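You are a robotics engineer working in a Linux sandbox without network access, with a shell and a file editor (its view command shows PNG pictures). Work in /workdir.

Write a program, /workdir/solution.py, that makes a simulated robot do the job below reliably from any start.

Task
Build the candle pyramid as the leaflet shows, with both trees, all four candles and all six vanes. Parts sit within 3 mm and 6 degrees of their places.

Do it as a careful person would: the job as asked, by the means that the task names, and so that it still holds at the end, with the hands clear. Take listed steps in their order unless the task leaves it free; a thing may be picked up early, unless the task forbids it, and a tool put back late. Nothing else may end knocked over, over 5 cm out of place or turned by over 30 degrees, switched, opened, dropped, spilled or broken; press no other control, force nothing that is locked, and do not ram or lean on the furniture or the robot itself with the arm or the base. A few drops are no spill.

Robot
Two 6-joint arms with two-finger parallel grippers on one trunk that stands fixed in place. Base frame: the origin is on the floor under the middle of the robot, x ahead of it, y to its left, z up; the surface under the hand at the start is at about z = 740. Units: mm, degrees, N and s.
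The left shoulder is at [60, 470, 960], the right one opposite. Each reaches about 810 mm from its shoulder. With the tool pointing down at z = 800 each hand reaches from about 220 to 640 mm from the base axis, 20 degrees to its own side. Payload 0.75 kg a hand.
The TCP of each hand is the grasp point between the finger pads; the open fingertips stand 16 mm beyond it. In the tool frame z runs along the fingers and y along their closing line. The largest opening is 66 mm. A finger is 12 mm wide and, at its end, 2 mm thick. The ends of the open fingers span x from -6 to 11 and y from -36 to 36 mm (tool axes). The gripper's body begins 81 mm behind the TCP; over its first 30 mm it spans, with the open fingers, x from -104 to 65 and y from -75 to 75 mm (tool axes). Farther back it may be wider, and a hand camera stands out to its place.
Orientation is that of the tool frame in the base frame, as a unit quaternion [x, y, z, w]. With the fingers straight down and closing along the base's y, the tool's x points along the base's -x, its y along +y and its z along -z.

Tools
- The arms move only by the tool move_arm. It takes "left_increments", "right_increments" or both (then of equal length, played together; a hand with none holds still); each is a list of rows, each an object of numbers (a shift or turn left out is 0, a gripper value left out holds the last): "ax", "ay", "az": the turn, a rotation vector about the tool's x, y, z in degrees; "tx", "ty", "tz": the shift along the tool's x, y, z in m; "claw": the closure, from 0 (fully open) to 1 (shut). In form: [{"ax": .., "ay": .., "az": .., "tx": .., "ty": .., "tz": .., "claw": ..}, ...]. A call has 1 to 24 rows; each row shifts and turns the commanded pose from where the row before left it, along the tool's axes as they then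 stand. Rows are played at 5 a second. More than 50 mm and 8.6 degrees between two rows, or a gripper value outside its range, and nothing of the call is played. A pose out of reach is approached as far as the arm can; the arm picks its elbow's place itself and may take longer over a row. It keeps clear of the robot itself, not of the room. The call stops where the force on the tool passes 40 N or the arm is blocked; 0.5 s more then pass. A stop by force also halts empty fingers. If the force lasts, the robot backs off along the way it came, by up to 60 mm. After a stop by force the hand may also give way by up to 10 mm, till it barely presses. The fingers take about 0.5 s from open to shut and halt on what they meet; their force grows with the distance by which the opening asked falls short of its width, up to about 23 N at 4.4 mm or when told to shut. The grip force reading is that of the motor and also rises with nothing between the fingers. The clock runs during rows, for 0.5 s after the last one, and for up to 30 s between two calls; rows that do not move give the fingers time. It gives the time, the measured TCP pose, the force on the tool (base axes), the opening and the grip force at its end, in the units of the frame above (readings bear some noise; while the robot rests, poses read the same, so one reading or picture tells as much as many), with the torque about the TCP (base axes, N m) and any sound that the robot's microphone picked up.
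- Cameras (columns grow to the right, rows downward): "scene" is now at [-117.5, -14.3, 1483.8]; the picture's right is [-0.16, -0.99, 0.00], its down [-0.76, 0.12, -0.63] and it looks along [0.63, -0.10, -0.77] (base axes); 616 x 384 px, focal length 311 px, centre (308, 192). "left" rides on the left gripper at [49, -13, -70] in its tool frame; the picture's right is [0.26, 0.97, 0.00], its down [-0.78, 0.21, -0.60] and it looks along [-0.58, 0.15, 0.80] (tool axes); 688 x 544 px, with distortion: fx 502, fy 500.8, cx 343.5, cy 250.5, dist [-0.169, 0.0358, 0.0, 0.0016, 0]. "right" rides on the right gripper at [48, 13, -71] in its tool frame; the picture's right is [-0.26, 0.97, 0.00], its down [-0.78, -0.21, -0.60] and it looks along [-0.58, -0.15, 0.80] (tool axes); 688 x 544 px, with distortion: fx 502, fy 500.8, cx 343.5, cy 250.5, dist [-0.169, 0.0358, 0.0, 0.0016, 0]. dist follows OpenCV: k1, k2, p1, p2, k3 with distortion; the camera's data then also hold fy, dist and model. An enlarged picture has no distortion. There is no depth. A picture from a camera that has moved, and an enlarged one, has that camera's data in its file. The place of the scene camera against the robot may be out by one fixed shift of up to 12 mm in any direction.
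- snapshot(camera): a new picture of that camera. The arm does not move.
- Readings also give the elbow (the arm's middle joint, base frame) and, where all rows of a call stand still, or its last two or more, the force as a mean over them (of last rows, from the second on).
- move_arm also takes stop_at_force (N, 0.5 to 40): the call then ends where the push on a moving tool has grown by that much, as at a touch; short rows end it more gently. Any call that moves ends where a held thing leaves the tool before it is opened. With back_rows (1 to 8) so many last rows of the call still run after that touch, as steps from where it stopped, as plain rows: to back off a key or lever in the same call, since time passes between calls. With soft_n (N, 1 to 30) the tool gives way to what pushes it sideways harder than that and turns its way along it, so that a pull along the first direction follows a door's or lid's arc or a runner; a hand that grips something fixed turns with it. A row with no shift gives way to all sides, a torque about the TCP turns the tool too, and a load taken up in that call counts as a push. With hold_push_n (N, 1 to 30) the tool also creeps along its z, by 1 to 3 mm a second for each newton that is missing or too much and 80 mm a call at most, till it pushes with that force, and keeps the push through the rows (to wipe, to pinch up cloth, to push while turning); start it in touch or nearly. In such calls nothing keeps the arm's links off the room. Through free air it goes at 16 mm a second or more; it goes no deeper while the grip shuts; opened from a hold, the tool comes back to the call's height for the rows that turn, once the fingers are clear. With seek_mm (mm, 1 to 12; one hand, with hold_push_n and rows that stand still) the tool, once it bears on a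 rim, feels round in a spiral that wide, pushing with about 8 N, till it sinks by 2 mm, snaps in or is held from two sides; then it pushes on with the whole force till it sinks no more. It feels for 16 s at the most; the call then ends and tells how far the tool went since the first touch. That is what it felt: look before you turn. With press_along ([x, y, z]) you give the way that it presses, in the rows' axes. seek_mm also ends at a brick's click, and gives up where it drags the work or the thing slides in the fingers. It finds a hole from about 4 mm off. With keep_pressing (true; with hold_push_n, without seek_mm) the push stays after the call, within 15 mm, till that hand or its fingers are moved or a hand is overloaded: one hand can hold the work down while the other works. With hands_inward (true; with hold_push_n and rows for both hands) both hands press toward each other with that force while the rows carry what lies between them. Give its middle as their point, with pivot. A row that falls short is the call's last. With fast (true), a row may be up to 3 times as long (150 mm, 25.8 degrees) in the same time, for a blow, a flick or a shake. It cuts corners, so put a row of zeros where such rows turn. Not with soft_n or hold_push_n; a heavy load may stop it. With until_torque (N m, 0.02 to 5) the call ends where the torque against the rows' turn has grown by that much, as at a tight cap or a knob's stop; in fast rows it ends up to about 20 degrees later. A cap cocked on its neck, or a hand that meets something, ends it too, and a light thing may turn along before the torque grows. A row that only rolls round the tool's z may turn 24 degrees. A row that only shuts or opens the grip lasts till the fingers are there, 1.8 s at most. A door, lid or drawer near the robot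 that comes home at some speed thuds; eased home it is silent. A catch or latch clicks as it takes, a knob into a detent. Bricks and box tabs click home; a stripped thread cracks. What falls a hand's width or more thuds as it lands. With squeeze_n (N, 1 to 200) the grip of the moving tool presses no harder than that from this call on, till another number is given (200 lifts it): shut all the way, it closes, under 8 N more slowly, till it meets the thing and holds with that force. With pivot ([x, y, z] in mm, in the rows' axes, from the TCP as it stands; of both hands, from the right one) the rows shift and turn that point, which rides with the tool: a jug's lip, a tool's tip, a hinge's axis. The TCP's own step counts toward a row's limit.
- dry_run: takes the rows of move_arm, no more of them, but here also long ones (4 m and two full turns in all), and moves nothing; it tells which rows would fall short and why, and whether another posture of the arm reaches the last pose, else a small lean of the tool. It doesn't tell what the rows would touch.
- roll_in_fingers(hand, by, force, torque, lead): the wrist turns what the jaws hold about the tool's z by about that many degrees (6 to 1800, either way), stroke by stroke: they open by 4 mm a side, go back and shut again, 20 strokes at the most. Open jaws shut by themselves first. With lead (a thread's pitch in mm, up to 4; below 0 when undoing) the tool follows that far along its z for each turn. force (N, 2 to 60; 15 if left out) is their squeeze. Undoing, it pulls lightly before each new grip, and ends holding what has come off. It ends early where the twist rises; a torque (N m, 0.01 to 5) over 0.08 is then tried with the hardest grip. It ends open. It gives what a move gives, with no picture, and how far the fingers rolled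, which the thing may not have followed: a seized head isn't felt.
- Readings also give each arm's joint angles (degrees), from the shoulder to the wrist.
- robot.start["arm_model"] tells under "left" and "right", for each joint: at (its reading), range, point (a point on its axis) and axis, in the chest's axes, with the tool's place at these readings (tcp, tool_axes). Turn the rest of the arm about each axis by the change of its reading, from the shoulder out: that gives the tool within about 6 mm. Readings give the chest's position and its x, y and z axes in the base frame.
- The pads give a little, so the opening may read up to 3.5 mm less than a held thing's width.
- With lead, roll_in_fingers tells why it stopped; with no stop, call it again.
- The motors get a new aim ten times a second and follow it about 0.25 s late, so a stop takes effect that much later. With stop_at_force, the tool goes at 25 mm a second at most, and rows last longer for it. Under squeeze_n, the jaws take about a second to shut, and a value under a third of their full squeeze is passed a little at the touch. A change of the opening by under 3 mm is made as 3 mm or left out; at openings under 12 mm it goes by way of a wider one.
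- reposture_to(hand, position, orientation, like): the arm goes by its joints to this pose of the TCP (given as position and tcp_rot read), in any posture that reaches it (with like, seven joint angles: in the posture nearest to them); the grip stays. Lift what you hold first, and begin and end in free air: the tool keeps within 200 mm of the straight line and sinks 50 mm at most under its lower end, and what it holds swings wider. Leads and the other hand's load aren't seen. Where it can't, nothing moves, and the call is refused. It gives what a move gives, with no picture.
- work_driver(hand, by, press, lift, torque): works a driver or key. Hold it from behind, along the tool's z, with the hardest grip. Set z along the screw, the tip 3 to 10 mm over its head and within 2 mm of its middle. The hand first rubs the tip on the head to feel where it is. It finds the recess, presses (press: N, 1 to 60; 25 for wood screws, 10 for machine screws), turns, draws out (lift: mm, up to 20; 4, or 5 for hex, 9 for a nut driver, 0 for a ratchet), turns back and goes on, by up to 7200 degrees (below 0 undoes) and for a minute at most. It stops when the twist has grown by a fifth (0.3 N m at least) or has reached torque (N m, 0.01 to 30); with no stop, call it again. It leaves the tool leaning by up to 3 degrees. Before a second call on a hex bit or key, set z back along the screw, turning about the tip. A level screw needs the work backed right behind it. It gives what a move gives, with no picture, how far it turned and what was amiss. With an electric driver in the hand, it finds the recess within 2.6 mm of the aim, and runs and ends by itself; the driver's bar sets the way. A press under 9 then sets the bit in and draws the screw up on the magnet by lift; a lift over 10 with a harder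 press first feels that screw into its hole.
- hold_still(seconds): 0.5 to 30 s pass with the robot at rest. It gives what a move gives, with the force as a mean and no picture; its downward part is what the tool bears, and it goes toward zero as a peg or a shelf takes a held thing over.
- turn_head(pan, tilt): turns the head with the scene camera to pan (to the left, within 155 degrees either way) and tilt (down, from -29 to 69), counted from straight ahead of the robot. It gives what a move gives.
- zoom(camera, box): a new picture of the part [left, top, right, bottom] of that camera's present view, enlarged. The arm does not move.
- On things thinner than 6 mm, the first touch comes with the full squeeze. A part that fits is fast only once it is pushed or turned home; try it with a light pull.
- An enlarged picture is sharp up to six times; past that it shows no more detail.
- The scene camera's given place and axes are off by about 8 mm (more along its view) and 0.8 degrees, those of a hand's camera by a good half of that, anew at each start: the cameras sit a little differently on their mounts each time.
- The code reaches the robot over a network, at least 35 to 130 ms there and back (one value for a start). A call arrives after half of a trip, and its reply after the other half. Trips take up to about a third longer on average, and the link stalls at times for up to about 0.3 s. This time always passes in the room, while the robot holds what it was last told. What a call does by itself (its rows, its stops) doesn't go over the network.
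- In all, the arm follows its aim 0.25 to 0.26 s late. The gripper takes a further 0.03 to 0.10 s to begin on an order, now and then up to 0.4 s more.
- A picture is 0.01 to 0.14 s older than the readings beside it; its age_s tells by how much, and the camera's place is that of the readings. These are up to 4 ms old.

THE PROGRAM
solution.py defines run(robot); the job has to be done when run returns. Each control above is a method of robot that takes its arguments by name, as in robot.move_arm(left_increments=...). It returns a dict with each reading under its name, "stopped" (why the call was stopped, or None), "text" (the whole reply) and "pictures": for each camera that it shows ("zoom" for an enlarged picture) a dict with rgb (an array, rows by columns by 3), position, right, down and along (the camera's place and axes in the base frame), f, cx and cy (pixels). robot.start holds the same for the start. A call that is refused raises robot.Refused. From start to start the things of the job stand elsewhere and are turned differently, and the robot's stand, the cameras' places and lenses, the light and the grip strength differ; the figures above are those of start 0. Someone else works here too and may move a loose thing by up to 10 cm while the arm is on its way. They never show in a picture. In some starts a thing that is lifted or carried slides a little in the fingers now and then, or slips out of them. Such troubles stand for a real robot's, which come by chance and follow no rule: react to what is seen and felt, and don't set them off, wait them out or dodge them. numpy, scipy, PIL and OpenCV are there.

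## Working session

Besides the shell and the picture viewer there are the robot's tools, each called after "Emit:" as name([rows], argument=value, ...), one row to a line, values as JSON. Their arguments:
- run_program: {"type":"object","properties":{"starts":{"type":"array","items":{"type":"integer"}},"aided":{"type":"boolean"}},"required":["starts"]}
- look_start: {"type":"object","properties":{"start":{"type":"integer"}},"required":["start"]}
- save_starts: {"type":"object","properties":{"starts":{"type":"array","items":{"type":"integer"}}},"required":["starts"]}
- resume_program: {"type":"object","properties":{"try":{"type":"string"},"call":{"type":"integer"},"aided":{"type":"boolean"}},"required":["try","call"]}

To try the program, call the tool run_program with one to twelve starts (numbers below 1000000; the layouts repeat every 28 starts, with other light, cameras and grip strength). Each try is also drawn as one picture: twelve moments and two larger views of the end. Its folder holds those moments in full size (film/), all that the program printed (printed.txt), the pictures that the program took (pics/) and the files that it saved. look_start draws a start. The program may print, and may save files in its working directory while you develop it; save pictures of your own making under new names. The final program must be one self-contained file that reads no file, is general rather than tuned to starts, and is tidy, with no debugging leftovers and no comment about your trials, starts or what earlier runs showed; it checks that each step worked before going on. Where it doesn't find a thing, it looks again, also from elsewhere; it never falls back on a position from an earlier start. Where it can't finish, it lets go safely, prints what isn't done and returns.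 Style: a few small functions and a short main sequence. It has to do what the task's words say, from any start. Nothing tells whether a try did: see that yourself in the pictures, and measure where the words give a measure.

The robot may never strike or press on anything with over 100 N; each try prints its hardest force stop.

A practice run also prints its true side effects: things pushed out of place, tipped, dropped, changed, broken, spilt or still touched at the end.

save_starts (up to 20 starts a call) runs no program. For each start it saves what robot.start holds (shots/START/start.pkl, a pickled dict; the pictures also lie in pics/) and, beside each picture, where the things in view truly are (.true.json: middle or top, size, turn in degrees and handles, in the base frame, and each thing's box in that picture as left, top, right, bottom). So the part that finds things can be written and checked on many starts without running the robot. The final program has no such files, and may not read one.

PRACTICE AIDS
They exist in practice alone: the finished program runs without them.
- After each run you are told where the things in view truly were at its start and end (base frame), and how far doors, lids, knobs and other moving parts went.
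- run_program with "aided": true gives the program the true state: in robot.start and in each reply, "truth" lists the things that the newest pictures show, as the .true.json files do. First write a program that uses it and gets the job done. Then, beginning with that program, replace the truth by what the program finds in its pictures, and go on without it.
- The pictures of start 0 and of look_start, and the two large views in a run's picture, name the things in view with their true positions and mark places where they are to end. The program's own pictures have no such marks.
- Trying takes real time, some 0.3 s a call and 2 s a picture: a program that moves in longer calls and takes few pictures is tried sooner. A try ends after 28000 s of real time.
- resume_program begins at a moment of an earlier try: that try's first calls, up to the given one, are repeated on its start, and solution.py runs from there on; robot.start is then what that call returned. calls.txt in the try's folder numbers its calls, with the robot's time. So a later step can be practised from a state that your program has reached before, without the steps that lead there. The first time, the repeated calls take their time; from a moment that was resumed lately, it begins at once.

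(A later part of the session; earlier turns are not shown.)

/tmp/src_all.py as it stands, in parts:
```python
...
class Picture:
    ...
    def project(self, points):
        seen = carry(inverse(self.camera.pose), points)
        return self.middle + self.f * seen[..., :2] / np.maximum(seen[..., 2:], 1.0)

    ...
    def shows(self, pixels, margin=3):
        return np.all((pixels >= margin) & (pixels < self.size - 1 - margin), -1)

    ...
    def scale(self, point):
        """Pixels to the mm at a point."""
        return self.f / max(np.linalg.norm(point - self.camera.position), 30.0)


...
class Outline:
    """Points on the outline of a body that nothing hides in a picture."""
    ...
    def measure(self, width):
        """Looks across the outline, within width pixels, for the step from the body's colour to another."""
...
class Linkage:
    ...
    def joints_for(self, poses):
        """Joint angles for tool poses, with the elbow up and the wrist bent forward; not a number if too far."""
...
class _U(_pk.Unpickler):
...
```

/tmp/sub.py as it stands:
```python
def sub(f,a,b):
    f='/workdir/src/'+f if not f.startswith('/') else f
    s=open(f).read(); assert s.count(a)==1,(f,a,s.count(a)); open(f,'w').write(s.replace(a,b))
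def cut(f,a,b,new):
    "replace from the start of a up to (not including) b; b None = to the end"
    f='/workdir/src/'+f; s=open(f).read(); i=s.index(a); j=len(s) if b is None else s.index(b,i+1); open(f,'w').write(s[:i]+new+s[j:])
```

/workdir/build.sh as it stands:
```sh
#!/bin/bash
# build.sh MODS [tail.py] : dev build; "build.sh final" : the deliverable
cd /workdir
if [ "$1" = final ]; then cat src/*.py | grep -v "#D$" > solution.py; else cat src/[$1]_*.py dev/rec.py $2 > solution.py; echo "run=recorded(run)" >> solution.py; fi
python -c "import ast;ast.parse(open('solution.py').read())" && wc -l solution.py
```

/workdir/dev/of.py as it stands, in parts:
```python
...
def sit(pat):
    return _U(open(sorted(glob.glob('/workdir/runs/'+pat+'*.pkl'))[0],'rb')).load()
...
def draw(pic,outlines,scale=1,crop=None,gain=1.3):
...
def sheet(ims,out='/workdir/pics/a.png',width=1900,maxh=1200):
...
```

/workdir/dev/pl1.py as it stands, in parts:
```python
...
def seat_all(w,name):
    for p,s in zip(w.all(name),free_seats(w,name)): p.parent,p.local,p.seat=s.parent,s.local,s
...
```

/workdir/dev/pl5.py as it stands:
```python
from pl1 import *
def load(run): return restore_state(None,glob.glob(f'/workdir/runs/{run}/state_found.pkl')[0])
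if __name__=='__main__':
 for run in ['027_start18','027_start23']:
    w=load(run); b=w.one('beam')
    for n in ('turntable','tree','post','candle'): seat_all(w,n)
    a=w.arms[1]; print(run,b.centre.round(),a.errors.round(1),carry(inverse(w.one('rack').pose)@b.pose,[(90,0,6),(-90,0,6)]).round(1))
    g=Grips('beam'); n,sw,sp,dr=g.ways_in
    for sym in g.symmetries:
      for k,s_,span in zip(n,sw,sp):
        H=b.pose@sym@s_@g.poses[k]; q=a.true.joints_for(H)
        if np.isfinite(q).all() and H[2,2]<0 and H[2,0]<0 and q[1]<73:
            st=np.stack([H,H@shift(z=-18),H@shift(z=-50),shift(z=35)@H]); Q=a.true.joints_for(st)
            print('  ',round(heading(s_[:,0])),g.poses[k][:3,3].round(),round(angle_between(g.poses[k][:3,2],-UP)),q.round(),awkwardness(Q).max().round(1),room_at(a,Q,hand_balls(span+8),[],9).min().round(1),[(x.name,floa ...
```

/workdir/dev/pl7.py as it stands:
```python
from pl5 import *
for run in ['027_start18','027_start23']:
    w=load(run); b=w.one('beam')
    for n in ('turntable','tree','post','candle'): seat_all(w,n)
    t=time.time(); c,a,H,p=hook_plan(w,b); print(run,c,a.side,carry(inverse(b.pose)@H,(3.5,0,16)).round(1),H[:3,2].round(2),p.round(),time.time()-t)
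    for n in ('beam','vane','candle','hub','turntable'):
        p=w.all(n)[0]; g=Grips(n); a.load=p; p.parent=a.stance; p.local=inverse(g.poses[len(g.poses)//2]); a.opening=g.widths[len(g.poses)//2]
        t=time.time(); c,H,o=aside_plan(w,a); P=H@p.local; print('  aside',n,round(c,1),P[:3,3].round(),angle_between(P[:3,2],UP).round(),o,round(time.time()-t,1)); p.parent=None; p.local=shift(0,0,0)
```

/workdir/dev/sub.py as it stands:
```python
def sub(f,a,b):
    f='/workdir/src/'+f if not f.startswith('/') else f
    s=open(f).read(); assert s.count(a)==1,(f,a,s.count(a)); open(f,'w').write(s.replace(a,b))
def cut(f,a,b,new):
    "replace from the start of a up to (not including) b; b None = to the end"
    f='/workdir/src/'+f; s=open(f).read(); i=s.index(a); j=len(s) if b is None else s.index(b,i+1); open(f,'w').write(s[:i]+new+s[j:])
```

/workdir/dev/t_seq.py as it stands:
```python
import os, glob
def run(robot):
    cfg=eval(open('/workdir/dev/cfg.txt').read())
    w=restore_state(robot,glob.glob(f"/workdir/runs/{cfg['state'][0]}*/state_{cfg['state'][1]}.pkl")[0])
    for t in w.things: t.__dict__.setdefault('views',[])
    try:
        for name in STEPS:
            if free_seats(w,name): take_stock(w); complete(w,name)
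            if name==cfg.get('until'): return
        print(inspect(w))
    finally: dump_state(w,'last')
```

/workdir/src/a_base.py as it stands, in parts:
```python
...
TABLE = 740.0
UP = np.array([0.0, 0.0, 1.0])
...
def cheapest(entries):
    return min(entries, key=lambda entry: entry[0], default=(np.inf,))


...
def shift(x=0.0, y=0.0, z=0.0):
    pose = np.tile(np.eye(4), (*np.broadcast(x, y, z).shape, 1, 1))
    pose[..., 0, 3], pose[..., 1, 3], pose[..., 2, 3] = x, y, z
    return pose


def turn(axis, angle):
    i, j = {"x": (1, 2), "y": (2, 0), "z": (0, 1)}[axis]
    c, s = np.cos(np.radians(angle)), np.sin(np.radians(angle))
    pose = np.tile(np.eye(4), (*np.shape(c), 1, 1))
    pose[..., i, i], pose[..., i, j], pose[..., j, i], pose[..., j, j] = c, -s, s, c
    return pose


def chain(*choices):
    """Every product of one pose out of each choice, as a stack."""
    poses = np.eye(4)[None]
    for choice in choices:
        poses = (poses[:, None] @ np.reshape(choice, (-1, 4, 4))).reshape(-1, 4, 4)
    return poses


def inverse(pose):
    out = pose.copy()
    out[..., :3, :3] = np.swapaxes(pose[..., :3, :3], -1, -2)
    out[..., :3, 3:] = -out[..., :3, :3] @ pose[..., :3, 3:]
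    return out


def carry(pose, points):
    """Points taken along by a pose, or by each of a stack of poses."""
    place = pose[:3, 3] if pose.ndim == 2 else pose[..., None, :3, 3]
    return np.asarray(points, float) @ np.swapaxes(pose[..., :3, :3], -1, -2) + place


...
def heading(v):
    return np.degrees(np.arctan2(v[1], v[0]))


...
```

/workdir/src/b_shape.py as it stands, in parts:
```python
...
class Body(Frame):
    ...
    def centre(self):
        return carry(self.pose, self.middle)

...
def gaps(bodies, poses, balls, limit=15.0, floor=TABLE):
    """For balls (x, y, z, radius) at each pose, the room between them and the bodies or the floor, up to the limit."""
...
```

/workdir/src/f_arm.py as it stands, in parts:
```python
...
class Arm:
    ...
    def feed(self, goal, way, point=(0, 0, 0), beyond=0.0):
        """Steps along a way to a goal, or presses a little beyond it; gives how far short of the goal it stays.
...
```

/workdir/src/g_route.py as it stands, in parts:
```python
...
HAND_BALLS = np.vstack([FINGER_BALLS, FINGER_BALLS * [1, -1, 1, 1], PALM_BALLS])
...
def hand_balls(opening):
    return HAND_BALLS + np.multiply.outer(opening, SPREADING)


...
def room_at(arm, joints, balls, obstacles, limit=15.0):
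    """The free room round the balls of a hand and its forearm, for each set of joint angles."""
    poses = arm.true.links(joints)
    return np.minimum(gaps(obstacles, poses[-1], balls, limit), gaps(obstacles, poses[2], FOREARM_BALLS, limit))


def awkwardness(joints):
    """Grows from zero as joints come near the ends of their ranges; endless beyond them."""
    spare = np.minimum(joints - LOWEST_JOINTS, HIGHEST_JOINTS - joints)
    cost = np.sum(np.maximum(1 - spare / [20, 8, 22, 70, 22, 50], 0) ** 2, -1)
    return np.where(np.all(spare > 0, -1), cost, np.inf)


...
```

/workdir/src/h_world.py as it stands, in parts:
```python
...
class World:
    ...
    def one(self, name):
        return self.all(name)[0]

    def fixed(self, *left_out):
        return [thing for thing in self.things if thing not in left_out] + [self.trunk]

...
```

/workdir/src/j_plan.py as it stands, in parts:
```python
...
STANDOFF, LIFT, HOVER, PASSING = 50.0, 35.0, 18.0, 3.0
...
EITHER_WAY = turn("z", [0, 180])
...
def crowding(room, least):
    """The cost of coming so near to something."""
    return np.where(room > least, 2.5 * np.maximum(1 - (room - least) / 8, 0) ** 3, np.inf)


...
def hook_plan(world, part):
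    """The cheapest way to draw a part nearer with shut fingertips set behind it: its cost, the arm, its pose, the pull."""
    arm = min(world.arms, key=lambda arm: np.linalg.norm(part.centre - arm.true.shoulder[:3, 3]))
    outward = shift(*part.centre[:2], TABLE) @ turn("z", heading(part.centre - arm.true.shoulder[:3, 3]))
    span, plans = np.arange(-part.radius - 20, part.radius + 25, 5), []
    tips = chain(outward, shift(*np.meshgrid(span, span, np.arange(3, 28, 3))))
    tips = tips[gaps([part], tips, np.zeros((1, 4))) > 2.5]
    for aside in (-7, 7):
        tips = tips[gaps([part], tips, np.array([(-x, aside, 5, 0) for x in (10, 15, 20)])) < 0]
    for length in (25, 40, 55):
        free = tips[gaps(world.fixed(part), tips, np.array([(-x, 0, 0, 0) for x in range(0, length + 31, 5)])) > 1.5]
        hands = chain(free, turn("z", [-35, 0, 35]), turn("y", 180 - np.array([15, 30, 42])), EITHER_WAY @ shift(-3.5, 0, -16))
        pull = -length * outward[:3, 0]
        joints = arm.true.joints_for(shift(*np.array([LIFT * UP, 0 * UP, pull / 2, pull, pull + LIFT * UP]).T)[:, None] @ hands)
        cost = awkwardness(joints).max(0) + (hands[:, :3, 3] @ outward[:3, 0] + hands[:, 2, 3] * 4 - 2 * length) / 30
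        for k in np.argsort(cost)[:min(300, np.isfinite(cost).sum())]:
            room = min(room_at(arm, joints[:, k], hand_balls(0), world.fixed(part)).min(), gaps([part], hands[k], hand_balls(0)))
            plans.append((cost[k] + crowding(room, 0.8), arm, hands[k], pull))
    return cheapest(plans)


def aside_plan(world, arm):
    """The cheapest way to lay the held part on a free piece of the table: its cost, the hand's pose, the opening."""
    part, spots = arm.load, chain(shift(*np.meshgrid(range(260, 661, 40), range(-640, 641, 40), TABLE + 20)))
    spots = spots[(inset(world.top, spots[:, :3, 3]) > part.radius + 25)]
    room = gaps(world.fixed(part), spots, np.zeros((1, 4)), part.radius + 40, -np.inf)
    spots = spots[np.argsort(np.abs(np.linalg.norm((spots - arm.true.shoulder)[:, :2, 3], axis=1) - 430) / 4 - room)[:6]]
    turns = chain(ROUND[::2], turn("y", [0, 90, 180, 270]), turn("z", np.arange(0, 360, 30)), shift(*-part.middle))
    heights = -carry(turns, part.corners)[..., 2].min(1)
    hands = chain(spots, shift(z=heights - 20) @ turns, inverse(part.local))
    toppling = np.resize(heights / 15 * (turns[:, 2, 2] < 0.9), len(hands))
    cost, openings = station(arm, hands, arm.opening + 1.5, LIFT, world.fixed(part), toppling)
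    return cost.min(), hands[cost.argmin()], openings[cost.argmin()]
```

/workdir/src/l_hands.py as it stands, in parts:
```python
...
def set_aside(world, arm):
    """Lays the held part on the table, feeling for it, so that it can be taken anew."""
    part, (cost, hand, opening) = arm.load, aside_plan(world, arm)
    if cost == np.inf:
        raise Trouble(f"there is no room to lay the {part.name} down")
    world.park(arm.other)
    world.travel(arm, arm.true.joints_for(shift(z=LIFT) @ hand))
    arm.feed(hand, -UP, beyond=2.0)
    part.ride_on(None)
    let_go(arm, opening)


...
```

```bash
cd /workdir/dev && python - <<'EOF'
from sub import *
cut('j_plan.py','    for length in (25, 40, 55):','def aside_plan','''    leans = chain(turn("z", np.arange(-60, 61, 20)), turn("y", 180 - np.array([12, 22, 32, 42])), EITHER_WAY @ shift(-3.5, 0, -16))
    for length in (25, 40, 55):
        free = tips[gaps(world.fixed(part), tips, np.array([(-x, 0, 0, 0) for x in range(0, length + 31, 5)])) > 1.5]
        hands, pull = chain(free, leans), -length * outward[:3, 0]
        joints = arm.true.joints_for(shift(*np.array([LIFT * UP, 0 * UP, pull / 2, pull, pull + LIFT * UP]).T)[:, None] @ hands)
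        cost = awkwardness(joints).max(0) + np.repeat(free[:, :3, 3] @ (outward[:3, 0] + 4 * UP), len(leans)) / 30
        for some in np.array_split(np.argsort(cost)[:min(3000, np.isfinite(cost).sum())], 10):
            room = room_at(arm, joints[:, some], hand_balls(0), world.fixed(part)).min(0)
            total = cost[some] - length / 15 + crowding(np.minimum(room, gaps([part], hands[some], hand_balls(0))), 0.8)
            plans += [(total.min(), arm, hands[some[total.argmin()]], pull)] if len(some) else []
    return cheapest(plans)


''')
sub('j_plan.py','heights = -carry(turns, part.corners)[..., 2].min(1)','heights = 3 - carry(turns, part.corners)[..., 2].min(1)')
sub('l_hands.py','arm.feed(hand, -UP, beyond=2.0)','arm.feed(hand, -UP, beyond=3.0)')
EOF
python pl7.py | grep -v aside
```

```text
027_start18 inf right [-75.3 -17.9   4.2] [ 0.67  0.03 -0.74] [-25.  -1.  -0.] 0.3388690948486328
027_start23 123.65727010387657 right [-75.4 -32.1   6. ] [ 0.67 -0.03 -0.74] [-55.   3.  -0.] 0.32471799850463867
```

```bash
cd /workdir/dev && cat > pl8.py <<'EOF'
from pl5 import *
w=load('027_start18'); part=w.one('beam'); world=w
for n in ('turntable','tree','post','candle'): seat_all(w,n)
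arm=w.arms[1]
outward = shift(*part.centre[:2], TABLE) @ turn("z", heading(part.centre - arm.true.shoulder[:3, 3]))
span, plans = np.arange(-part.radius - 20, part.radius + 25, 5), []
tips = chain(outward, shift(*np.meshgrid(span, span, np.arange(3, 28, 3))))
tips = tips[gaps([part], tips, np.zeros((1, 4))) > 2.5]
for aside in (-7, 7):
    tips = tips[gaps([part], tips, np.array([(-x, aside, 5, 0) for x in (10, 15, 20)])) < 0]
print(len(tips))
for length in (25,55):
  free = tips[gaps(world.fixed(part), tips, np.array([(-x, 0, 0, 0) for x in range(0, length + 31, 5)])) > 1.5]
  print(np.c_[carry(inverse(part.pose),free[:,:3,3]),free[:,2,3]-740].round()[:60].T)
EOF
python pl8.py
```

```text
394
[[-75. -75. -74. -74. -72. -72. -71. -71. -69. -69. -67. -68. -64. -64. -63. -63. -61. -61. -60. -60. -58. -58. -56. -56. -55. -55. -53. -53. -52. -52. -48. -49. -47. -47. -45. -44. -44. -42. -42. -41. -39. -39. -37.
  -36. -33. -31. -30. -28. -26. -25. -23. -22. -20. -17. -15. -14. -12. -11.  -9.  -7.]
 [-18. -18. -23. -22. -27. -27. -16. -16. -21. -21. -26. -25. -19. -19. -24. -24. -29. -29. -18. -18. -23. -22. -27. -27. -16. -16. -21. -21. -26. -25. -19. -19. -24. -24. -29. -18. -17. -22. -22. -27. -16. -16. -21.
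  -26. -19. -24. -29. -18. -22. -27. -16. -21. -26. -19. -24. -29. -18. -22. -27. -16.]
 [  4.   7.   5.   8.   5.   8.   4.   7.   5.   8.   5.   8.   5.   8.   5.   8.   6.   9.   5.   8.   5.   8.   6.   9.   5.   8.   5.   8.   6.   9.   5.   8.   6.   9.   7.   6.   9.   6.   9.   7.   6.   9.   6.
    7.   6.   7.   7.   6.   7.   7.   6.   7.   7.   7.   7.   8.   7.   7.   8.   7.]
 [ 12.  15.  12.  15.  12.  15.  12.  15.  12.  15.  12.  15.  12.  15.  12.  15.  12.  15.  12.  15.  12.  15.  12.  15.  12.  15.  12.  15.  12.  15.  12.  15.  12.  15.  12.  12.  15.  12.  15.  12.  12.  15.  12.
   12.  12.  12.  12.  12.  12.  12.  12.  12.  12.  12.  12.  12.  12.  12.  12.  12.]]
[[-75. -75. -74. -74. -72. -72. -71. -71. -69. -69. -67. -68. -64. -64. -63. -63. -61. -61. -60. -60. -58. -58. -56. -56. -55. -55. -53. -53. -52. -52. -48. -49. -47. -47. -45. -44. -44. -42. -42. -41. -39. -39. -37.
  -36. -33. -31. -30. -28. -26. -25. -23. -22. -20. -17. -15. -14. -12. -11.  -9.  -7.]
 [-18. -18. -23. -22. -27. -27. -16. -16. -21. -21. -26. -25. -19. -19. -24. -24. -29. -29. -18. -18. -23. -22. -27. -27. -16. -16. -21. -21. -26. -25. -19. -19. -24. -24. -29. -18. -17. -22. -22. -27. -16. -16. -21.
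  -26. -19. -24. -29. -18. -22. -27. -16. -21. -26. -19. -24. -29. -18. -22. -27. -16.]
 [  4.   7.   5.   8.   5.   8.   4.   7.   5.   8.   5.   8.   5.   8.   5.   8.   6.   9.   5.   8.   5.   8.   6.   9.   5.   8.   5.   8.   6.   9.   5.   8.   6.   9.   7.   6.   9.   6.   9.   7.   6.   9.   6.
    7.   6.   7.   7.   6.   7.   7.   6.   7.   7.   7.   7.   8.   7.   7.   8.   7.]
 [ 12.  15.  12.  15.  12.  15.  12.  15.  12.  15.  12.  15.  12.  15.  12.  15.  12.  15.  12.  15.  12.  15.  12.  15.  12.  15.  12.  15.  12.  15.  12.  15.  12.  15.  12.  12.  15.  12.  15.  12.  12.  15.  12.
   12.  12.  12.  12.  12.  12.  12.  12.  12.  12.  12.  12.  12.  12.  12.  12.  12.]]
```

```bash
cd /workdir/dev && cat >> pl8.py <<'EOF'
print(carry(inverse(outward),w.one('shaft').position), carry(inverse(outward),free[0,:3,3]))
for pd in (0,30,-30):
 for b in (-40,-20,0,20,40):
  for l in (22,28,34,42,50):
    for e in (0,1):
        H=free@turn('z',b)@turn('y',180-l)@EITHER_WAY[e]@shift(-3.5,0,-16); pull=-25*(outward@turn('z',pd))[:3,0]
        J=arm.true.joints_for(shift(*np.array([LIFT * UP, 0 * UP, pull / 2, pull, pull + LIFT * UP]).T)[:, None] @ H); aw=awkwardness(J).max(0); ok=np.isfinite(aw)
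        if ok.any():
            r=room_at(arm,J[:,ok],hand_balls(0),w.fixed(part)).min(0); r2=gaps([part],H[ok],hand_balls(0)); k=np.minimum(r,r2).argmax()
            if min(r[k],r2[k])>-6: print(pd,b,l,e,ok.sum(),r[k].round(1),r2[k].round(1),carry(inverse(part.pose),free[ok][k,:3,3]).round(),aw[ok][k].round(1))
EOF
python pl8.py | tail -n +10
```

```text
[[-75. -75. -74. -74. -72. -72. -71. -71. -69. -69. -67. -68. -64. -64. -63. -63. -61. -61. -60. -60. -58. -58. -56. -56. -55. -55. -53. -53. -52. -52. -48. -49. -47. -47. -45. -44. -44. -42. -42. -41. -39. -39. -37.
  -36. -33. -31. -30. -28. -26. -25. -23. -22. -20. -17. -15. -14. -12. -11.  -9.  -7.]
 [-18. -18. -23. -22. -27. -27. -16. -16. -21. -21. -26. -25. -19. -19. -24. -24. -29. -29. -18. -18. -23. -22. -27. -27. -16. -16. -21. -21. -26. -25. -19. -19. -24. -24. -29. -18. -17. -22. -22. -27. -16. -16. -21.
  -26. -19. -24. -29. -18. -22. -27. -16. -21. -26. -19. -24. -29. -18. -22. -27. -16.]
 [  4.   7.   5.   8.   5.   8.   4.   7.   5.   8.   5.   8.   5.   8.   5.   8.   6.   9.   5.   8.   5.   8.   6.   9.   5.   8.   5.   8.   6.   9.   5.   8.   6.   9.   7.   6.   9.   6.   9.   7.   6.   9.   6.
    7.   6.   7.   7.   6.   7.   7.   6.   7.   7.   7.   7.   8.   7.   7.   8.   7.]
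 [ 12.  15.  12.  15.  12.  15.  12.  15.  12.  15.  12.  15.  12.  15.  12.  15.  12.  15.  12.  15.  12.  15.  12.  15.  12.  15.  12.  15.  12.  15.  12.  15.  12.  15.  12.  12.  15.  12.  15.  12.  12.  15.  12.
   12.  12.  12.  12.  12.  12.  12.  12.  12.  12.  12.  12.  12.  12.  12.  12.  12.]]
[-148.96  -65.74    8.41] [ -7.1 -77.1  12. ]
0 -20 42 0 30 1.7 -0.7 [-63. -24.   8.] 0.8
0 -20 42 1 35 2.3 -0.3 [-61. -29.   9.] 1.2
0 -20 50 0 53 0.7 -0.1 [-61. -29.   9.] 0.8
0 0 42 0 45 9.2 -4.0 [ -7. -16.   7.] 1.0
0 20 42 0 1 4.2 -3.7 [-71. -16.   7.] 1.0
0 20 42 1 5 3.8 -4.6 [-71. -16.   7.] 0.8
0 20 50 0 26 2.1 -2.2 [-63. -24.   8.] 1.0
0 20 50 1 30 -4.1 -4.1 [-68. -25.   8.] 1.0
30 -20 42 0 30 1.8 -1.5 [-53. -21.   8.] 0.8
30 -20 42 1 35 2.3 -1.1 [-52. -25.   9.] 1.1
30 -20 50 0 53 -0.4 -1.2 [-52. -25.   9.] 0.8
30 0 42 0 45 9.4 -4.0 [ -7. -16.   7.] 1.0
30 20 42 0 1 6.6 -3.7 [-71. -16.   7.] 1.0
30 20 42 1 5 3.9 -3.9 [-55. -16.   8.] 1.0
30 20 50 0 26 6.2 -2.2 [-63. -24.   8.] 1.0
30 20 50 1 30 -4.1 -4.1 [-68. -25.   8.] 1.0
-30 -20 42 0 30 5.6 0.4 [-72. -27.   8.] 0.9
-30 -20 42 1 35 8.9 -0.3 [-61. -29.   9.] 1.2
-30 -20 50 0 53 8.9 -0.1 [-61. -29.   9.] 0.8
-30 0 42 0 45 -0.7 -0.6 [-42. -22.   9.] 0.8
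-30 20 42 0 1 -5.4 -3.7 [-71. -16.   7.] 1.0
-30 20 42 1 5 -2.5 -4.6 [-75. -18.   7.] 0.9
-30 20 50 0 26 -0.6 -3.4 [-74. -22.   8.] 0.8
-30 20 50 1 30 -4.1 -4.4 [-74. -22.   8.] 0.8
```

```bash
cd /workdir/dev && python - <<'EOF'
from sub import *
sub('j_plan.py','for x in (10, 15, 20)])) < 0]','for x in range(10, 36, 5)])) < 0]')
sub('j_plan.py','span, plans = np.arange(-part.radius - 20, part.radius + 25, 5), []','span, plans = np.arange(-part.radius - 30, part.radius + 35, 5), []')
cut('j_plan.py','    leans = chain(turn("z", np.arange(-60','def aside_plan','''    leans = chain(turn("z", np.arange(-40, 41, 20)), turn("y", 180 - np.array([15, 28, 40, 50])), EITHER_WAY @ shift(-3.5, 0, -16))
    for length in (25, 40, 55):
        free = tips[gaps(world.fixed(part), tips, np.array([(-x, 0, 0, 0) for x in range(0, length + 36, 5)])) > 1.5]
        hands, pull = chain(free, leans), -length * outward[:3, 0]
        hands = hands[np.abs(gaps([part], hands, hand_balls(0)[HAND_BALLS[:, 2] > -15], 5, -np.inf) - 2) < 1.5]
        joints = arm.true.joints_for(shift(*np.array([LIFT * UP, 0 * UP, pull / 2, pull, pull + LIFT * UP]).T)[:, None] @ hands)
        cost = awkwardness(joints).max(0) + carry(hands, [3.5, 0, 16])[:, 0] @ (outward[:3, 0] + 4 * UP) / 30 - length / 15
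        some = np.argsort(cost)[:min(1500, np.isfinite(cost).sum())]
        cost = cost[some] + crowding(room_at(arm, joints[:, some], hand_balls(0), world.fixed(part)).min(0), 0.8)
        plans += [(cost.min(), arm, hands[some[cost.argmin()]], pull)] if len(some) else []
    return cheapest(plans)


''')
EOF
python pl7.py | grep -v aside;  echo "dict(until='none',state=('025','candle4'))" > cfg.txt; cd ..; ./build.sh a-m dev/t_seq.py
```

```text
027_start18 123.77077562373155 right [-50.2 -30.1   9.5] [ 0.73 -0.23 -0.64] [-40.  -2.  -0.] 0.954200267791748
027_start23 122.07888670551286 right [-80.7 -27.4   6. ] [ 0.64 -0.03 -0.77] [-55.   3.  -0.] 0.2100222110748291
2305 solution.py
```

Emit:
resume_program(try="025_start0", call=452)

```text
start 0: the program ran to its end; ended at 1389 s after 437 calls; force stops 0; side effects: none; picture: runs/029_start0/film.png
truly, at the start (base frame, mm): pyramid base middle [495.0, -122.0, 760.0], turned -89.0 degrees; slim candle middle [375.0, -328.0, 783.0], turned -93.0 degrees; slim candle middle [371.0, -394.0, 783.0], turned -93.0 degrees; slim candle middle [368.0, -460.0, 783.0], turned -93.0 degrees; slim candle middle [364.0, -526.0, 783.0], turned -93.0 degrees; turntable middle [520.0, -340.0, 771.0], turned 6.0 degrees; little fir tree middle [303.0, -178.0, 772.0], turned 135.0 degrees; little fir tree middle [293.0, -443.0, 772.0], turned -58.0 degrees; turned post middle [538.0, -462.0, 806.0], turned -93.0 degrees; turned post middle [536.0, -510.0, 806.0], turned -93.0 degrees; cross beam middle [669.0, -483.0, 759.0], turned 57.0 degrees; centre shaft middle [533.0, -558.0, 810.0], turned -93.0 degrees; fan hub middle [443.0, -556.0, 773.0], turned 35.0 degrees; fan vane middle [429.0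, 410.0, 752.0], turned 110.0 degrees; fan vane middle [340.0, 248.0, 753.0], turned 1.0 degrees; fan vane middle [403.0, 95.0, 756.0], turned -151.0 degrees
truly, at the end (base frame, mm): pyramid base middle [454.0, -120.0, 760.0], turned -72.0 degrees; slim candle middle [365.0, -75.0, 796.0], turned 137.0 degrees; slim candle middle [408.0, -206.0, 801.0], turned 143.0 degrees; slim candle middle [543.0, -166.0, 796.0], turned 103.0 degrees; slim candle middle [500.0, -32.0, 796.0], turned -52.0 degrees; turntable middle [454.0, -120.0, 784.0], turned 111.0 degrees; little fir tree middle [422.0, -132.0, 800.0], turned 118.0 degrees; little fir tree middle [486.0, -108.0, 800.0], turned -124.0 degrees; turned post middle [431.0, -52.0, 816.0], turned 88.0 degrees; turned post middle [477.0, -192.0, 816.0], turned 116.0 degrees; cross beam middle [442.0, -127.0, 855.0], turned 98.0 degrees; centre shaft middle [439.0, -122.0, 828.0], turned 20.0 degrees; fan hub middle [442.0, -556.0, 773.0], turned 35.0 degrees; fan vane middle [429.0, 410.0, 752.0], turned 110.0 degrees; fan vane middle [340.0, 248.0, 753.0], turned 1.0 degrees; fan vane middle [401.0, 96.0, 754.0], turned -148.0 degrees
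.8]
      feed aim 2.0 miss [ 1.1 -0.6 -1.7 -0.1 -0.2  0.2] F [0.6 1.3 3.4]
      feed aim -0.0 miss [-0.7  0.8 -1.4 -0.1 -0.3  0.3] F [-0.8 -1.9  2.9]
   grasp miss [-1.  -0.4 -0.8 -0.2 -0.3 -0.2] opening 4.1 width 8.0
   in hand share 0.57 moved [-0.2 -0.  -0.2 -0.  -0.9 -0. ] opening 4.1
  place cost 0.0 right open 22
Setback: there is no free way for the right arm
shaft try 3 call 725 cpu 45
Setback: the right arm was stopped: stopped in row 5 (right hand): the held thing left the tool; the commanded pose is now the measured one
shaft try 4 call 727 cpu 45
   fixture base [48, 507, 517, 516] moved [-41.6   0.4  -0.1  -0.    0.   16.9]
   found shaft area 1127 at [281. -52. 769.] tilt 118
   identify shaft share 0.00 merit 15/-18 at [191.5  98.9 745.3] tilt 100
shaft try 5 call 753 cpu 52
   found shaft area 1079 at [280. -55. 769.] tilt 115
   identify shaft share 0.04 merit -86/-107 at [197.9  81.6 772.2] tilt 114
shaft try 6 call 770 cpu 56
   found shaft area 1047 at [281. -52. 769.] tilt 118
   identify shaft share 0.00 merit 93/-47 at [183.7 111.4 746. ] tilt 107
shaft try 7 call 787 cpu 61
   found shaft area 1002 at [280. -50. 769.] tilt 115
   identify shaft share 0.18 merit -19/-90 at [190.3  88.6 774.1] tilt 113
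shaft try 8 call 804 cpu 66
   found shaft area 1104 at [280. -52. 769.] tilt 115
   identify shaft share 0.17 merit -19/-66 at [188.4  80.4 772.7] tilt 123
shaft try 9 call 821 cpu 71
   found shaft area 841 at [280. -55. 769.] tilt 118
   identify shaft share 0.02 merit -68/-120 at [202.3  88.1 768.2] tilt 125
shaft try 10 call 838 cpu 77
   found shaft area 1034 at [281. -51. 769.] tilt 118
   identify shaft share 0.06 merit -78/-117 at [196.2  78.6 771. ] tilt 119
shaft try 11 call 855 cpu 83
   found shaft area 912 at [280. -50. 769.] tilt 115
   identify shaft share 0.03 merit -59/-59 at [201.9 103.5 772.7] tilt 125
shaft try 12 call 872 cpu 89
   found shaft area 991 at [280. -56. 769.] tilt 118
   identify shaft share 0.02 merit -70/-106 at [199.3  86.6 768.5] tilt 125
shaft try 13 call 889 cpu 95
STATE last call 889
Traceback (most recent call last):
  File "solution.py", line 2258, in run
    try: fn(r)
         ~~^^^
  File "solution.py", line 2301, in run
    if free_seats(w,name): take_stock(w); complete(w,name)
                                          ~~~~~~~~^^^^^^^^
  File "solution.py", line 2174, in complete
    raise Trouble(f"a {name} could not be set in")
sol.Trouble: a shaft could not be set in
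calls 438 cpu 94
```

```bash
cd /workdir && grep -v "^      feed" runs/029_start0/printed.txt | head -70 | cut -c1-210
```

```text
beam try 1 call 464 cpu 3
   identify beam share 0.99 merit 1702/649 at [ 670.  -482.1  759.1] tilt 35
  pick beam cost 9.2 right at [-86.   0.  12.] lean 54 width 25.6 open 40 skew 15
   standoff share 0.00 moved [-0.  0.  0.  0.  0. -0.]
Setback: the beam is no longer where it was
beam try 2 call 472 cpu 9
   gone beam -3847 0.04 at [ 670. -482.  759.]
   found beam area 5382 at [ 740. -472.  746.] tilt 10
   identify beam share 0.92 merit 2052/1571 at [ 737.6 -469.9  748.2] tilt 1
  pick beam cost 8.0 right at [-87.   0.  15.] lean 38 width 25.6 open 54 skew 29
   standoff share 0.97 moved [ 0.  -0.  -0.   0.  -0.1  0. ]
   grasp miss [-1.1  0.1 -0.6  0.1 -0.  -0.1] opening 25.6 width 25.6
   in hand share 0.97 moved [ 0.3  0.2 -0.5 -0.3  1.1  1.6] opening 25.6
  pass cost 4.1 direct 5.7 (array([27.,  0.,  7.]), array([360., 160., 870.]))
   in hand share 0.85 moved [-1.2 -0.6  2.   0.7 -0.3  0.2] opening 25.6
   meeting share 0.92 drift [-0.2 -1.  -0.9 -0.  -0.  -0. ]
   grasp miss [-0.2 -0.5 -0.2  0.   0.1  0. ] opening 25.0 width 25.6
   in hand share 0.97 moved [-1.9 -0.1  2.3 -0.7  0.1 -0.7] opening 25.0
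  place cost 0.7 left open 42
   in hand share 0.92 moved [-0.2  0.1  0.5 -0.2 -0.1  0. ] opening 25.0
   aim all 0.94 share 0.95 carrier 0.84 in hand [ 0.1 -0.  -0.1 -0.1 -0.1 -0.1] seat [-0.2  0.1  0.   0.1 -0.   0.1] drift [-0.1 -0.2 -0.6 -0.1 -0.  -0. ]
   attempt 0 short -0.4
   after release share 0.96 off seat [-0.6 -0.  -0.2 -0.1  0.6 -0.1]
STATE beam1 call 540
shaft try 1 call 550 cpu 24
  pick shaft cost 0.4 right at [ -0.  -2. 102.] lean 15 width 12.0 open 28 skew 0
   standoff share 0.98 moved [-1.4 -0.   0.8 -0.2  0.   0. ]
   grasp miss [ 0.7 -0.4  0.   0.1 -0.4  0. ] opening 10.6 width 12.0
   in hand share 0.87 moved [ 0.5  0.3 -0.3  0.3 -1.3 -0.1] opening 10.6
  place cost 0.2 right open 28
   in hand share 0.83 moved [-0.8 -0.1  0.5 -0.   0.4  0. ] opening 10.6
   aim all 0.94 share 0.82 carrier 0.99 in hand [-0.3 -0.1  0.3 -0.2  0.5  0.1] seat [-0.6 -0.9 -0.  -0.1 -0.  -0.1] drift [ 0.1  0.4  0.1  0.  -0.   0. ]
   attempt 0 short 76.2
   in hand share 0.66 moved [-0.1 -0.2 -0.4 -0.3 -0.   0.1] opening 10.6
   aim all 0.91 share 0.80 carrier 0.96 in hand [-0.1 -0.1 -1.1 -0.1  0.   0. ] seat [ 0.6  0.4 -0.3 -0.1  0.1  0.2] drift [-0.3  0.7  0.1  0.  -0.   0. ]
   attempt 1 short 14.6
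   in hand share 0.75 moved [-0.2  0.  -0.2  0.   0.  -0. ] opening 10.6
   aim all 0.91 share 0.76 carrier 0.96 in hand [-0.1  0.  -0.3  0.   0.  -0. ] seat [-0.1 -0.   0.1  0.  -0.  -0. ] drift [-0.3  0.7 -0.   0.  -0.   0. ]
   attempt 2 short -0.2
   after release share 0.97 off seat [ 0.3  0.  -4.  -0.1  0.3  0. ]
Setback: the shaft does not seem to sit in its place
shaft try 2 call 695 cpu 38
   identify shaft share 0.96 merit 234/-14 at [ 496.6 -119.   846.7] tilt 0
  pick shaft cost 0.9 right at [  0.   0. 114.] lean 75 width 8.0 open 24 skew 0
   standoff share 0.94 moved [-0.   0.1  0.3  0.1  0.  -0. ]
   grasp miss [-1.  -0.4 -0.8 -0.2 -0.3 -0.2] opening 4.1 width 8.0
   in hand share 0.57 moved [-0.2 -0.  -0.2 -0.  -0.9 -0. ] opening 4.1
  place cost 0.0 right open 22
Setback: there is no free way for the right arm
shaft try 3 call 725 cpu 45
Setback: the right arm was stopped: stopped in row 5 (right hand): the held thing left the tool; the commanded pose is now the measured one
shaft try 4 call 727 cpu 45
   fixture base [48, 507, 517, 516] moved [-41.6   0.4  -0.1  -0.    0.   16.9]
   found shaft area 1127 at [281. -52. 769.] tilt 118
   identify shaft share 0.00 merit 15/-18 at [191.5  98.9 745.3] tilt 100
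shaft try 5 call 753 cpu 52
   found shaft area 1079 at [280. -55. 769.] tilt 115
   identify shaft share 0.04 merit -86/-107 at [197.9  81.6 772.2] tilt 114
shaft try 6 call 770 cpu 56
   found shaft area 1047 at [281. -52. 769.] tilt 118
   identify shaft share 0.00 merit 93/-47 at [183.7 111.4 746. ] tilt 107
shaft try 7 call 787 cpu 61
   found shaft area 1002 at [280. -50. 769.] tilt 115
   identify shaft share 0.18 merit -19/-90 at [190.3  88.6 774.1] tilt 113
shaft try 8 call 804 cpu 66
   found shaft area 1104 at [280. -52. 769.] tilt 115
   identify shaft share 0.17 merit -19/-66 at [188.4  80.4 772.7] tilt 123
shaft try 9 call 821 cpu 71
   found shaft area 841 at [280. -55. 769.] tilt 118
   identify shaft share 0.02 merit -68/-120 at [202.3  88.1 768.2] tilt 125
```

```bash
cd /workdir/dev && ls ../runs/029_start0/ov/*.jpg | xargs -n1 basename | head -32 | tr '\n' ' '; python - <<'EOF'
from of import *
ims=[]
fs=sorted(glob.glob('/workdir/runs/029*/ov/*aim_shaft.pkl'))
for f in fs[:2]:
    w,P,p=_U(open(f,'rb')).load()
    for pic in P:
        c=pic.project(p.position+[0,0,15]).round().astype(int); k=int(42*pic.scale(p.position)); im=np.clip(pic.rgb*1.3,0,255).astype(np.uint8)
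        for z in (0,18,22):
            q=pic.project(carry(p.pose,[(6*np.cos(a),6*np.sin(a),z) for a in np.linspace(0,6.28,20)])).round().astype(int); q=q[pic.shows(q)]; im[q[:,1],q[:,0]]=(0,0,255) if z!=22 else (255,0,255)
        im=im[max(c[1]-k,0):c[1]+k,max(c[0]-k,0):c[0]+k]; ims.append(cv2.resize(im,(380,380),interpolation=cv2.INTER_CUBIC))
ims.append(np.array(Image.open(sorted(glob.glob('/workdir/runs/029*/ov/*stock.jpg'))[3])))
sheet(ims)
EOF
```

```text
0464_stock.jpg 0468_locate_beam.jpg 0472_standoff_beam.jpg 0483_stock.jpg 0487_locate_beam.jpg 0491_standoff_beam.jpg 0502_grip_beam.jpg 0510_grip_beam.jpg 0510_meeting_beam.jpg 0522_grip_beam.jpg 0527_aim_beam.jpg 0527_grip_beam.jpg 0540_seated_beam.jpg 0550_stock.jpg 0554_standoff_shaft.jpg 0568_grip_shaft.jpg 0571_aim_shaft.jpg 0571_grip_shaft.jpg 0600_aim_shaft.jpg 0600_grip_shaft.jpg 0651_aim_shaft.jpg 0651_grip_shaft.jpg 0695_seated_shaft.jpg 0706_stock.jpg 0710_locate_shaft.jpg 0714_standoff_shaft.jpg 0725_grip_shaft.jpg 0737_stock.jpg 0746_stock.jpg 0753_locate_shaft.jpg 0763_stock.jpg 0770_locate_shaft.jpg xargs: basename: terminated by signal 13
Traceback (most recent call last):
  File "<stdin>", line 5, in <module>
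NameError: name '_U' is not defined
```

View /workdir/pics/a.png

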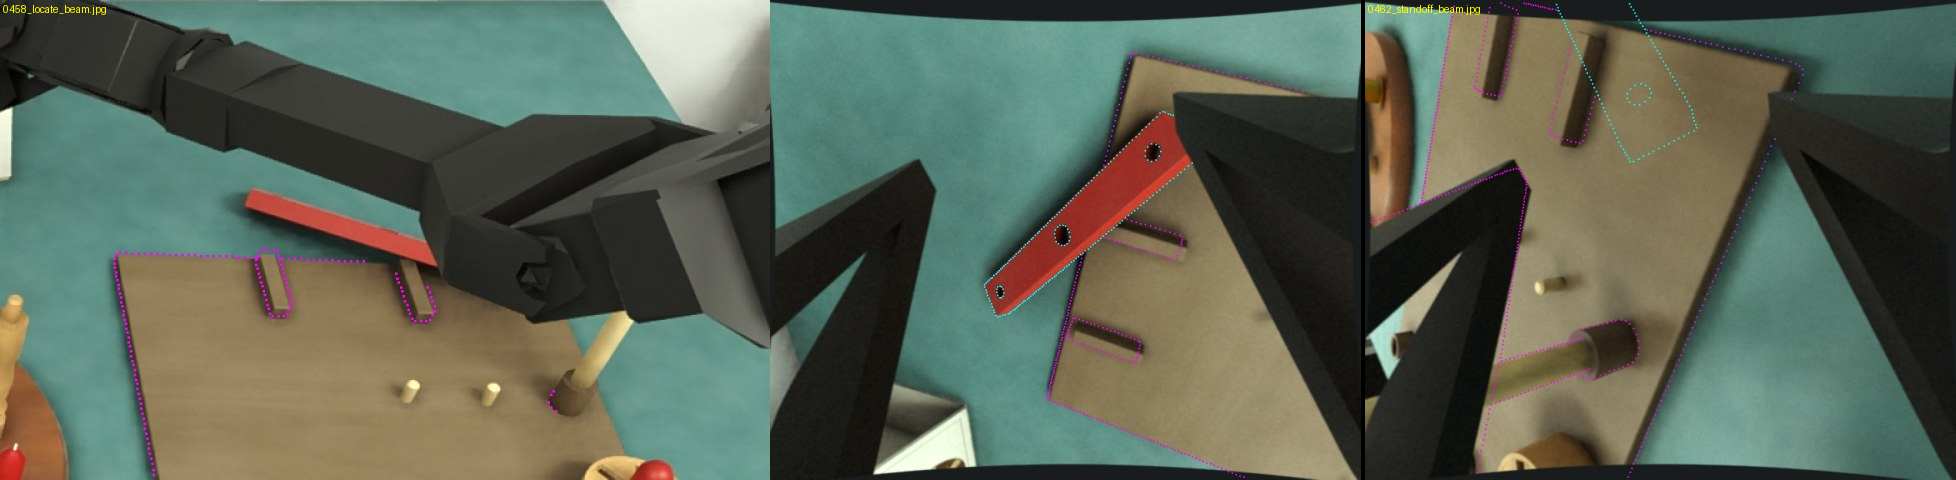

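```bash
cd /workdir/dev && python - <<'EOF'
from of import *
ims=[]
for f in ('0571_aim','0600_aim','0651_aim'):
    w,P,p=sit('029*/ov/'+f)
    for pic in P:
        c=pic.project(p.position+[0,0,15]).round().astype(int); k=int(42*pic.scale(p.position)); im=np.clip(pic.rgb*1.3,0,255).astype(np.uint8)
        for z in (0,18):
            q=pic.project(carry(p.pose,[(6*np.cos(a),6*np.sin(a),z) for a in np.linspace(0,6.28,20)])).round().astype(int); q=q[pic.shows(q)]; im[q[:,1],q[:,0]]=(0,0,255) if z!=22 else (255,0,255)
        im=im[max(c[1]-k,0):c[1]+k,max(c[0]-k,0):c[0]+k]
        if im.size and len(ims)<5: ims.append(cv2.resize(im,(375,375),interpolation=cv2.INTER_CUBIC))
ims.append(np.array(Image.open(glob.glob('/workdir/runs/029*/ov/0746_stock.jpg')[0])))
sheet(ims)
EOF
```

```text
(no output)
```

View /workdir/pics/a.png

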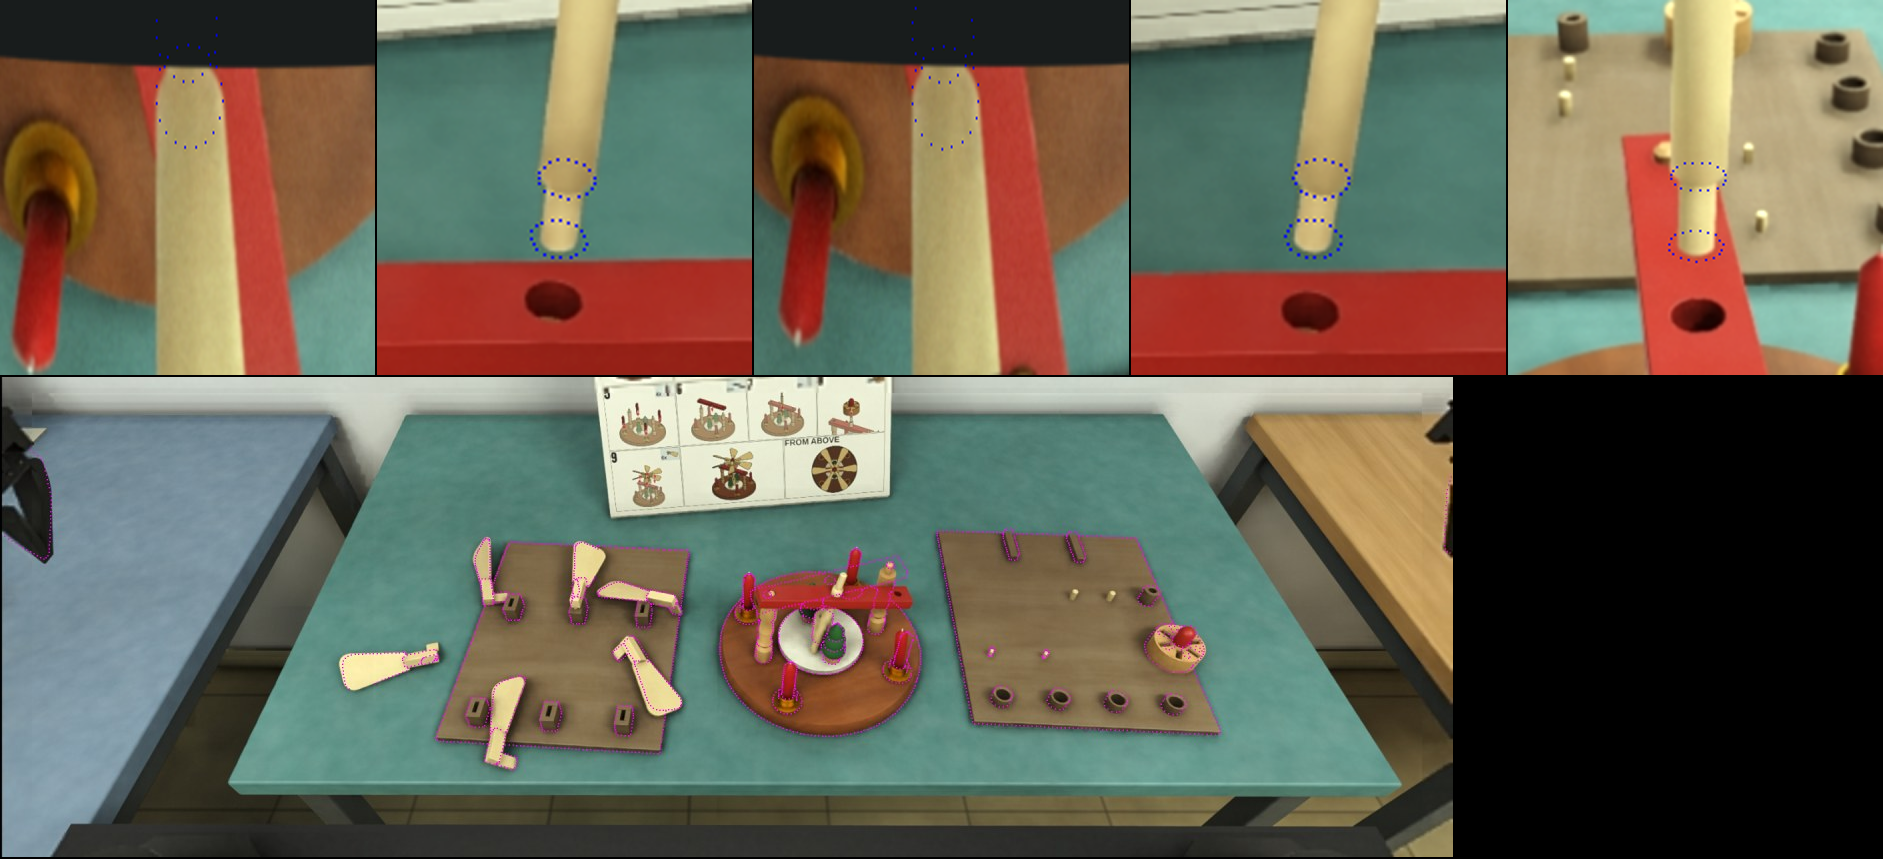

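```bash
cd /workdir && awk '/^shaft try 1/,/^shaft try 2/' runs/029_start0/printed.txt | cut -c1-110 | sed 's/      feed //' | awk 'NR>9' | head -120 | paste - - | column -t -s$'\t' | cut -c1-200
```

```text
bash: column: command not found
```

```bash
cd /workdir/dev && python - <<'EOF'
from of import *
ims=[]
for f in ('0695_seated','0710_locate','0714_stand'):
    w,P,p=sit('029*/ov/'+f)
    for pic in P:
        o=[Outline(pic,b,w.things) for b in w.things if b.name in('shaft','turntable','beam')]
        for x in o: x.measure(3)
        c=pic.project(p.position+[0,0,60]).round().astype(int); k=int(85*pic.scale(p.position)); im=draw(pic,o)
        im=im[max(c[1]-k,0):c[1]+k,max(c[0]-k//2,0):c[0]+k//2]
        if im.size: ims.append(cv2.resize(im,None,fx=620/im.shape[0],fy=620/im.shape[0],interpolation=cv2.INTER_CUBIC))
sheet(ims)
EOF
```

```text
(no output)
```

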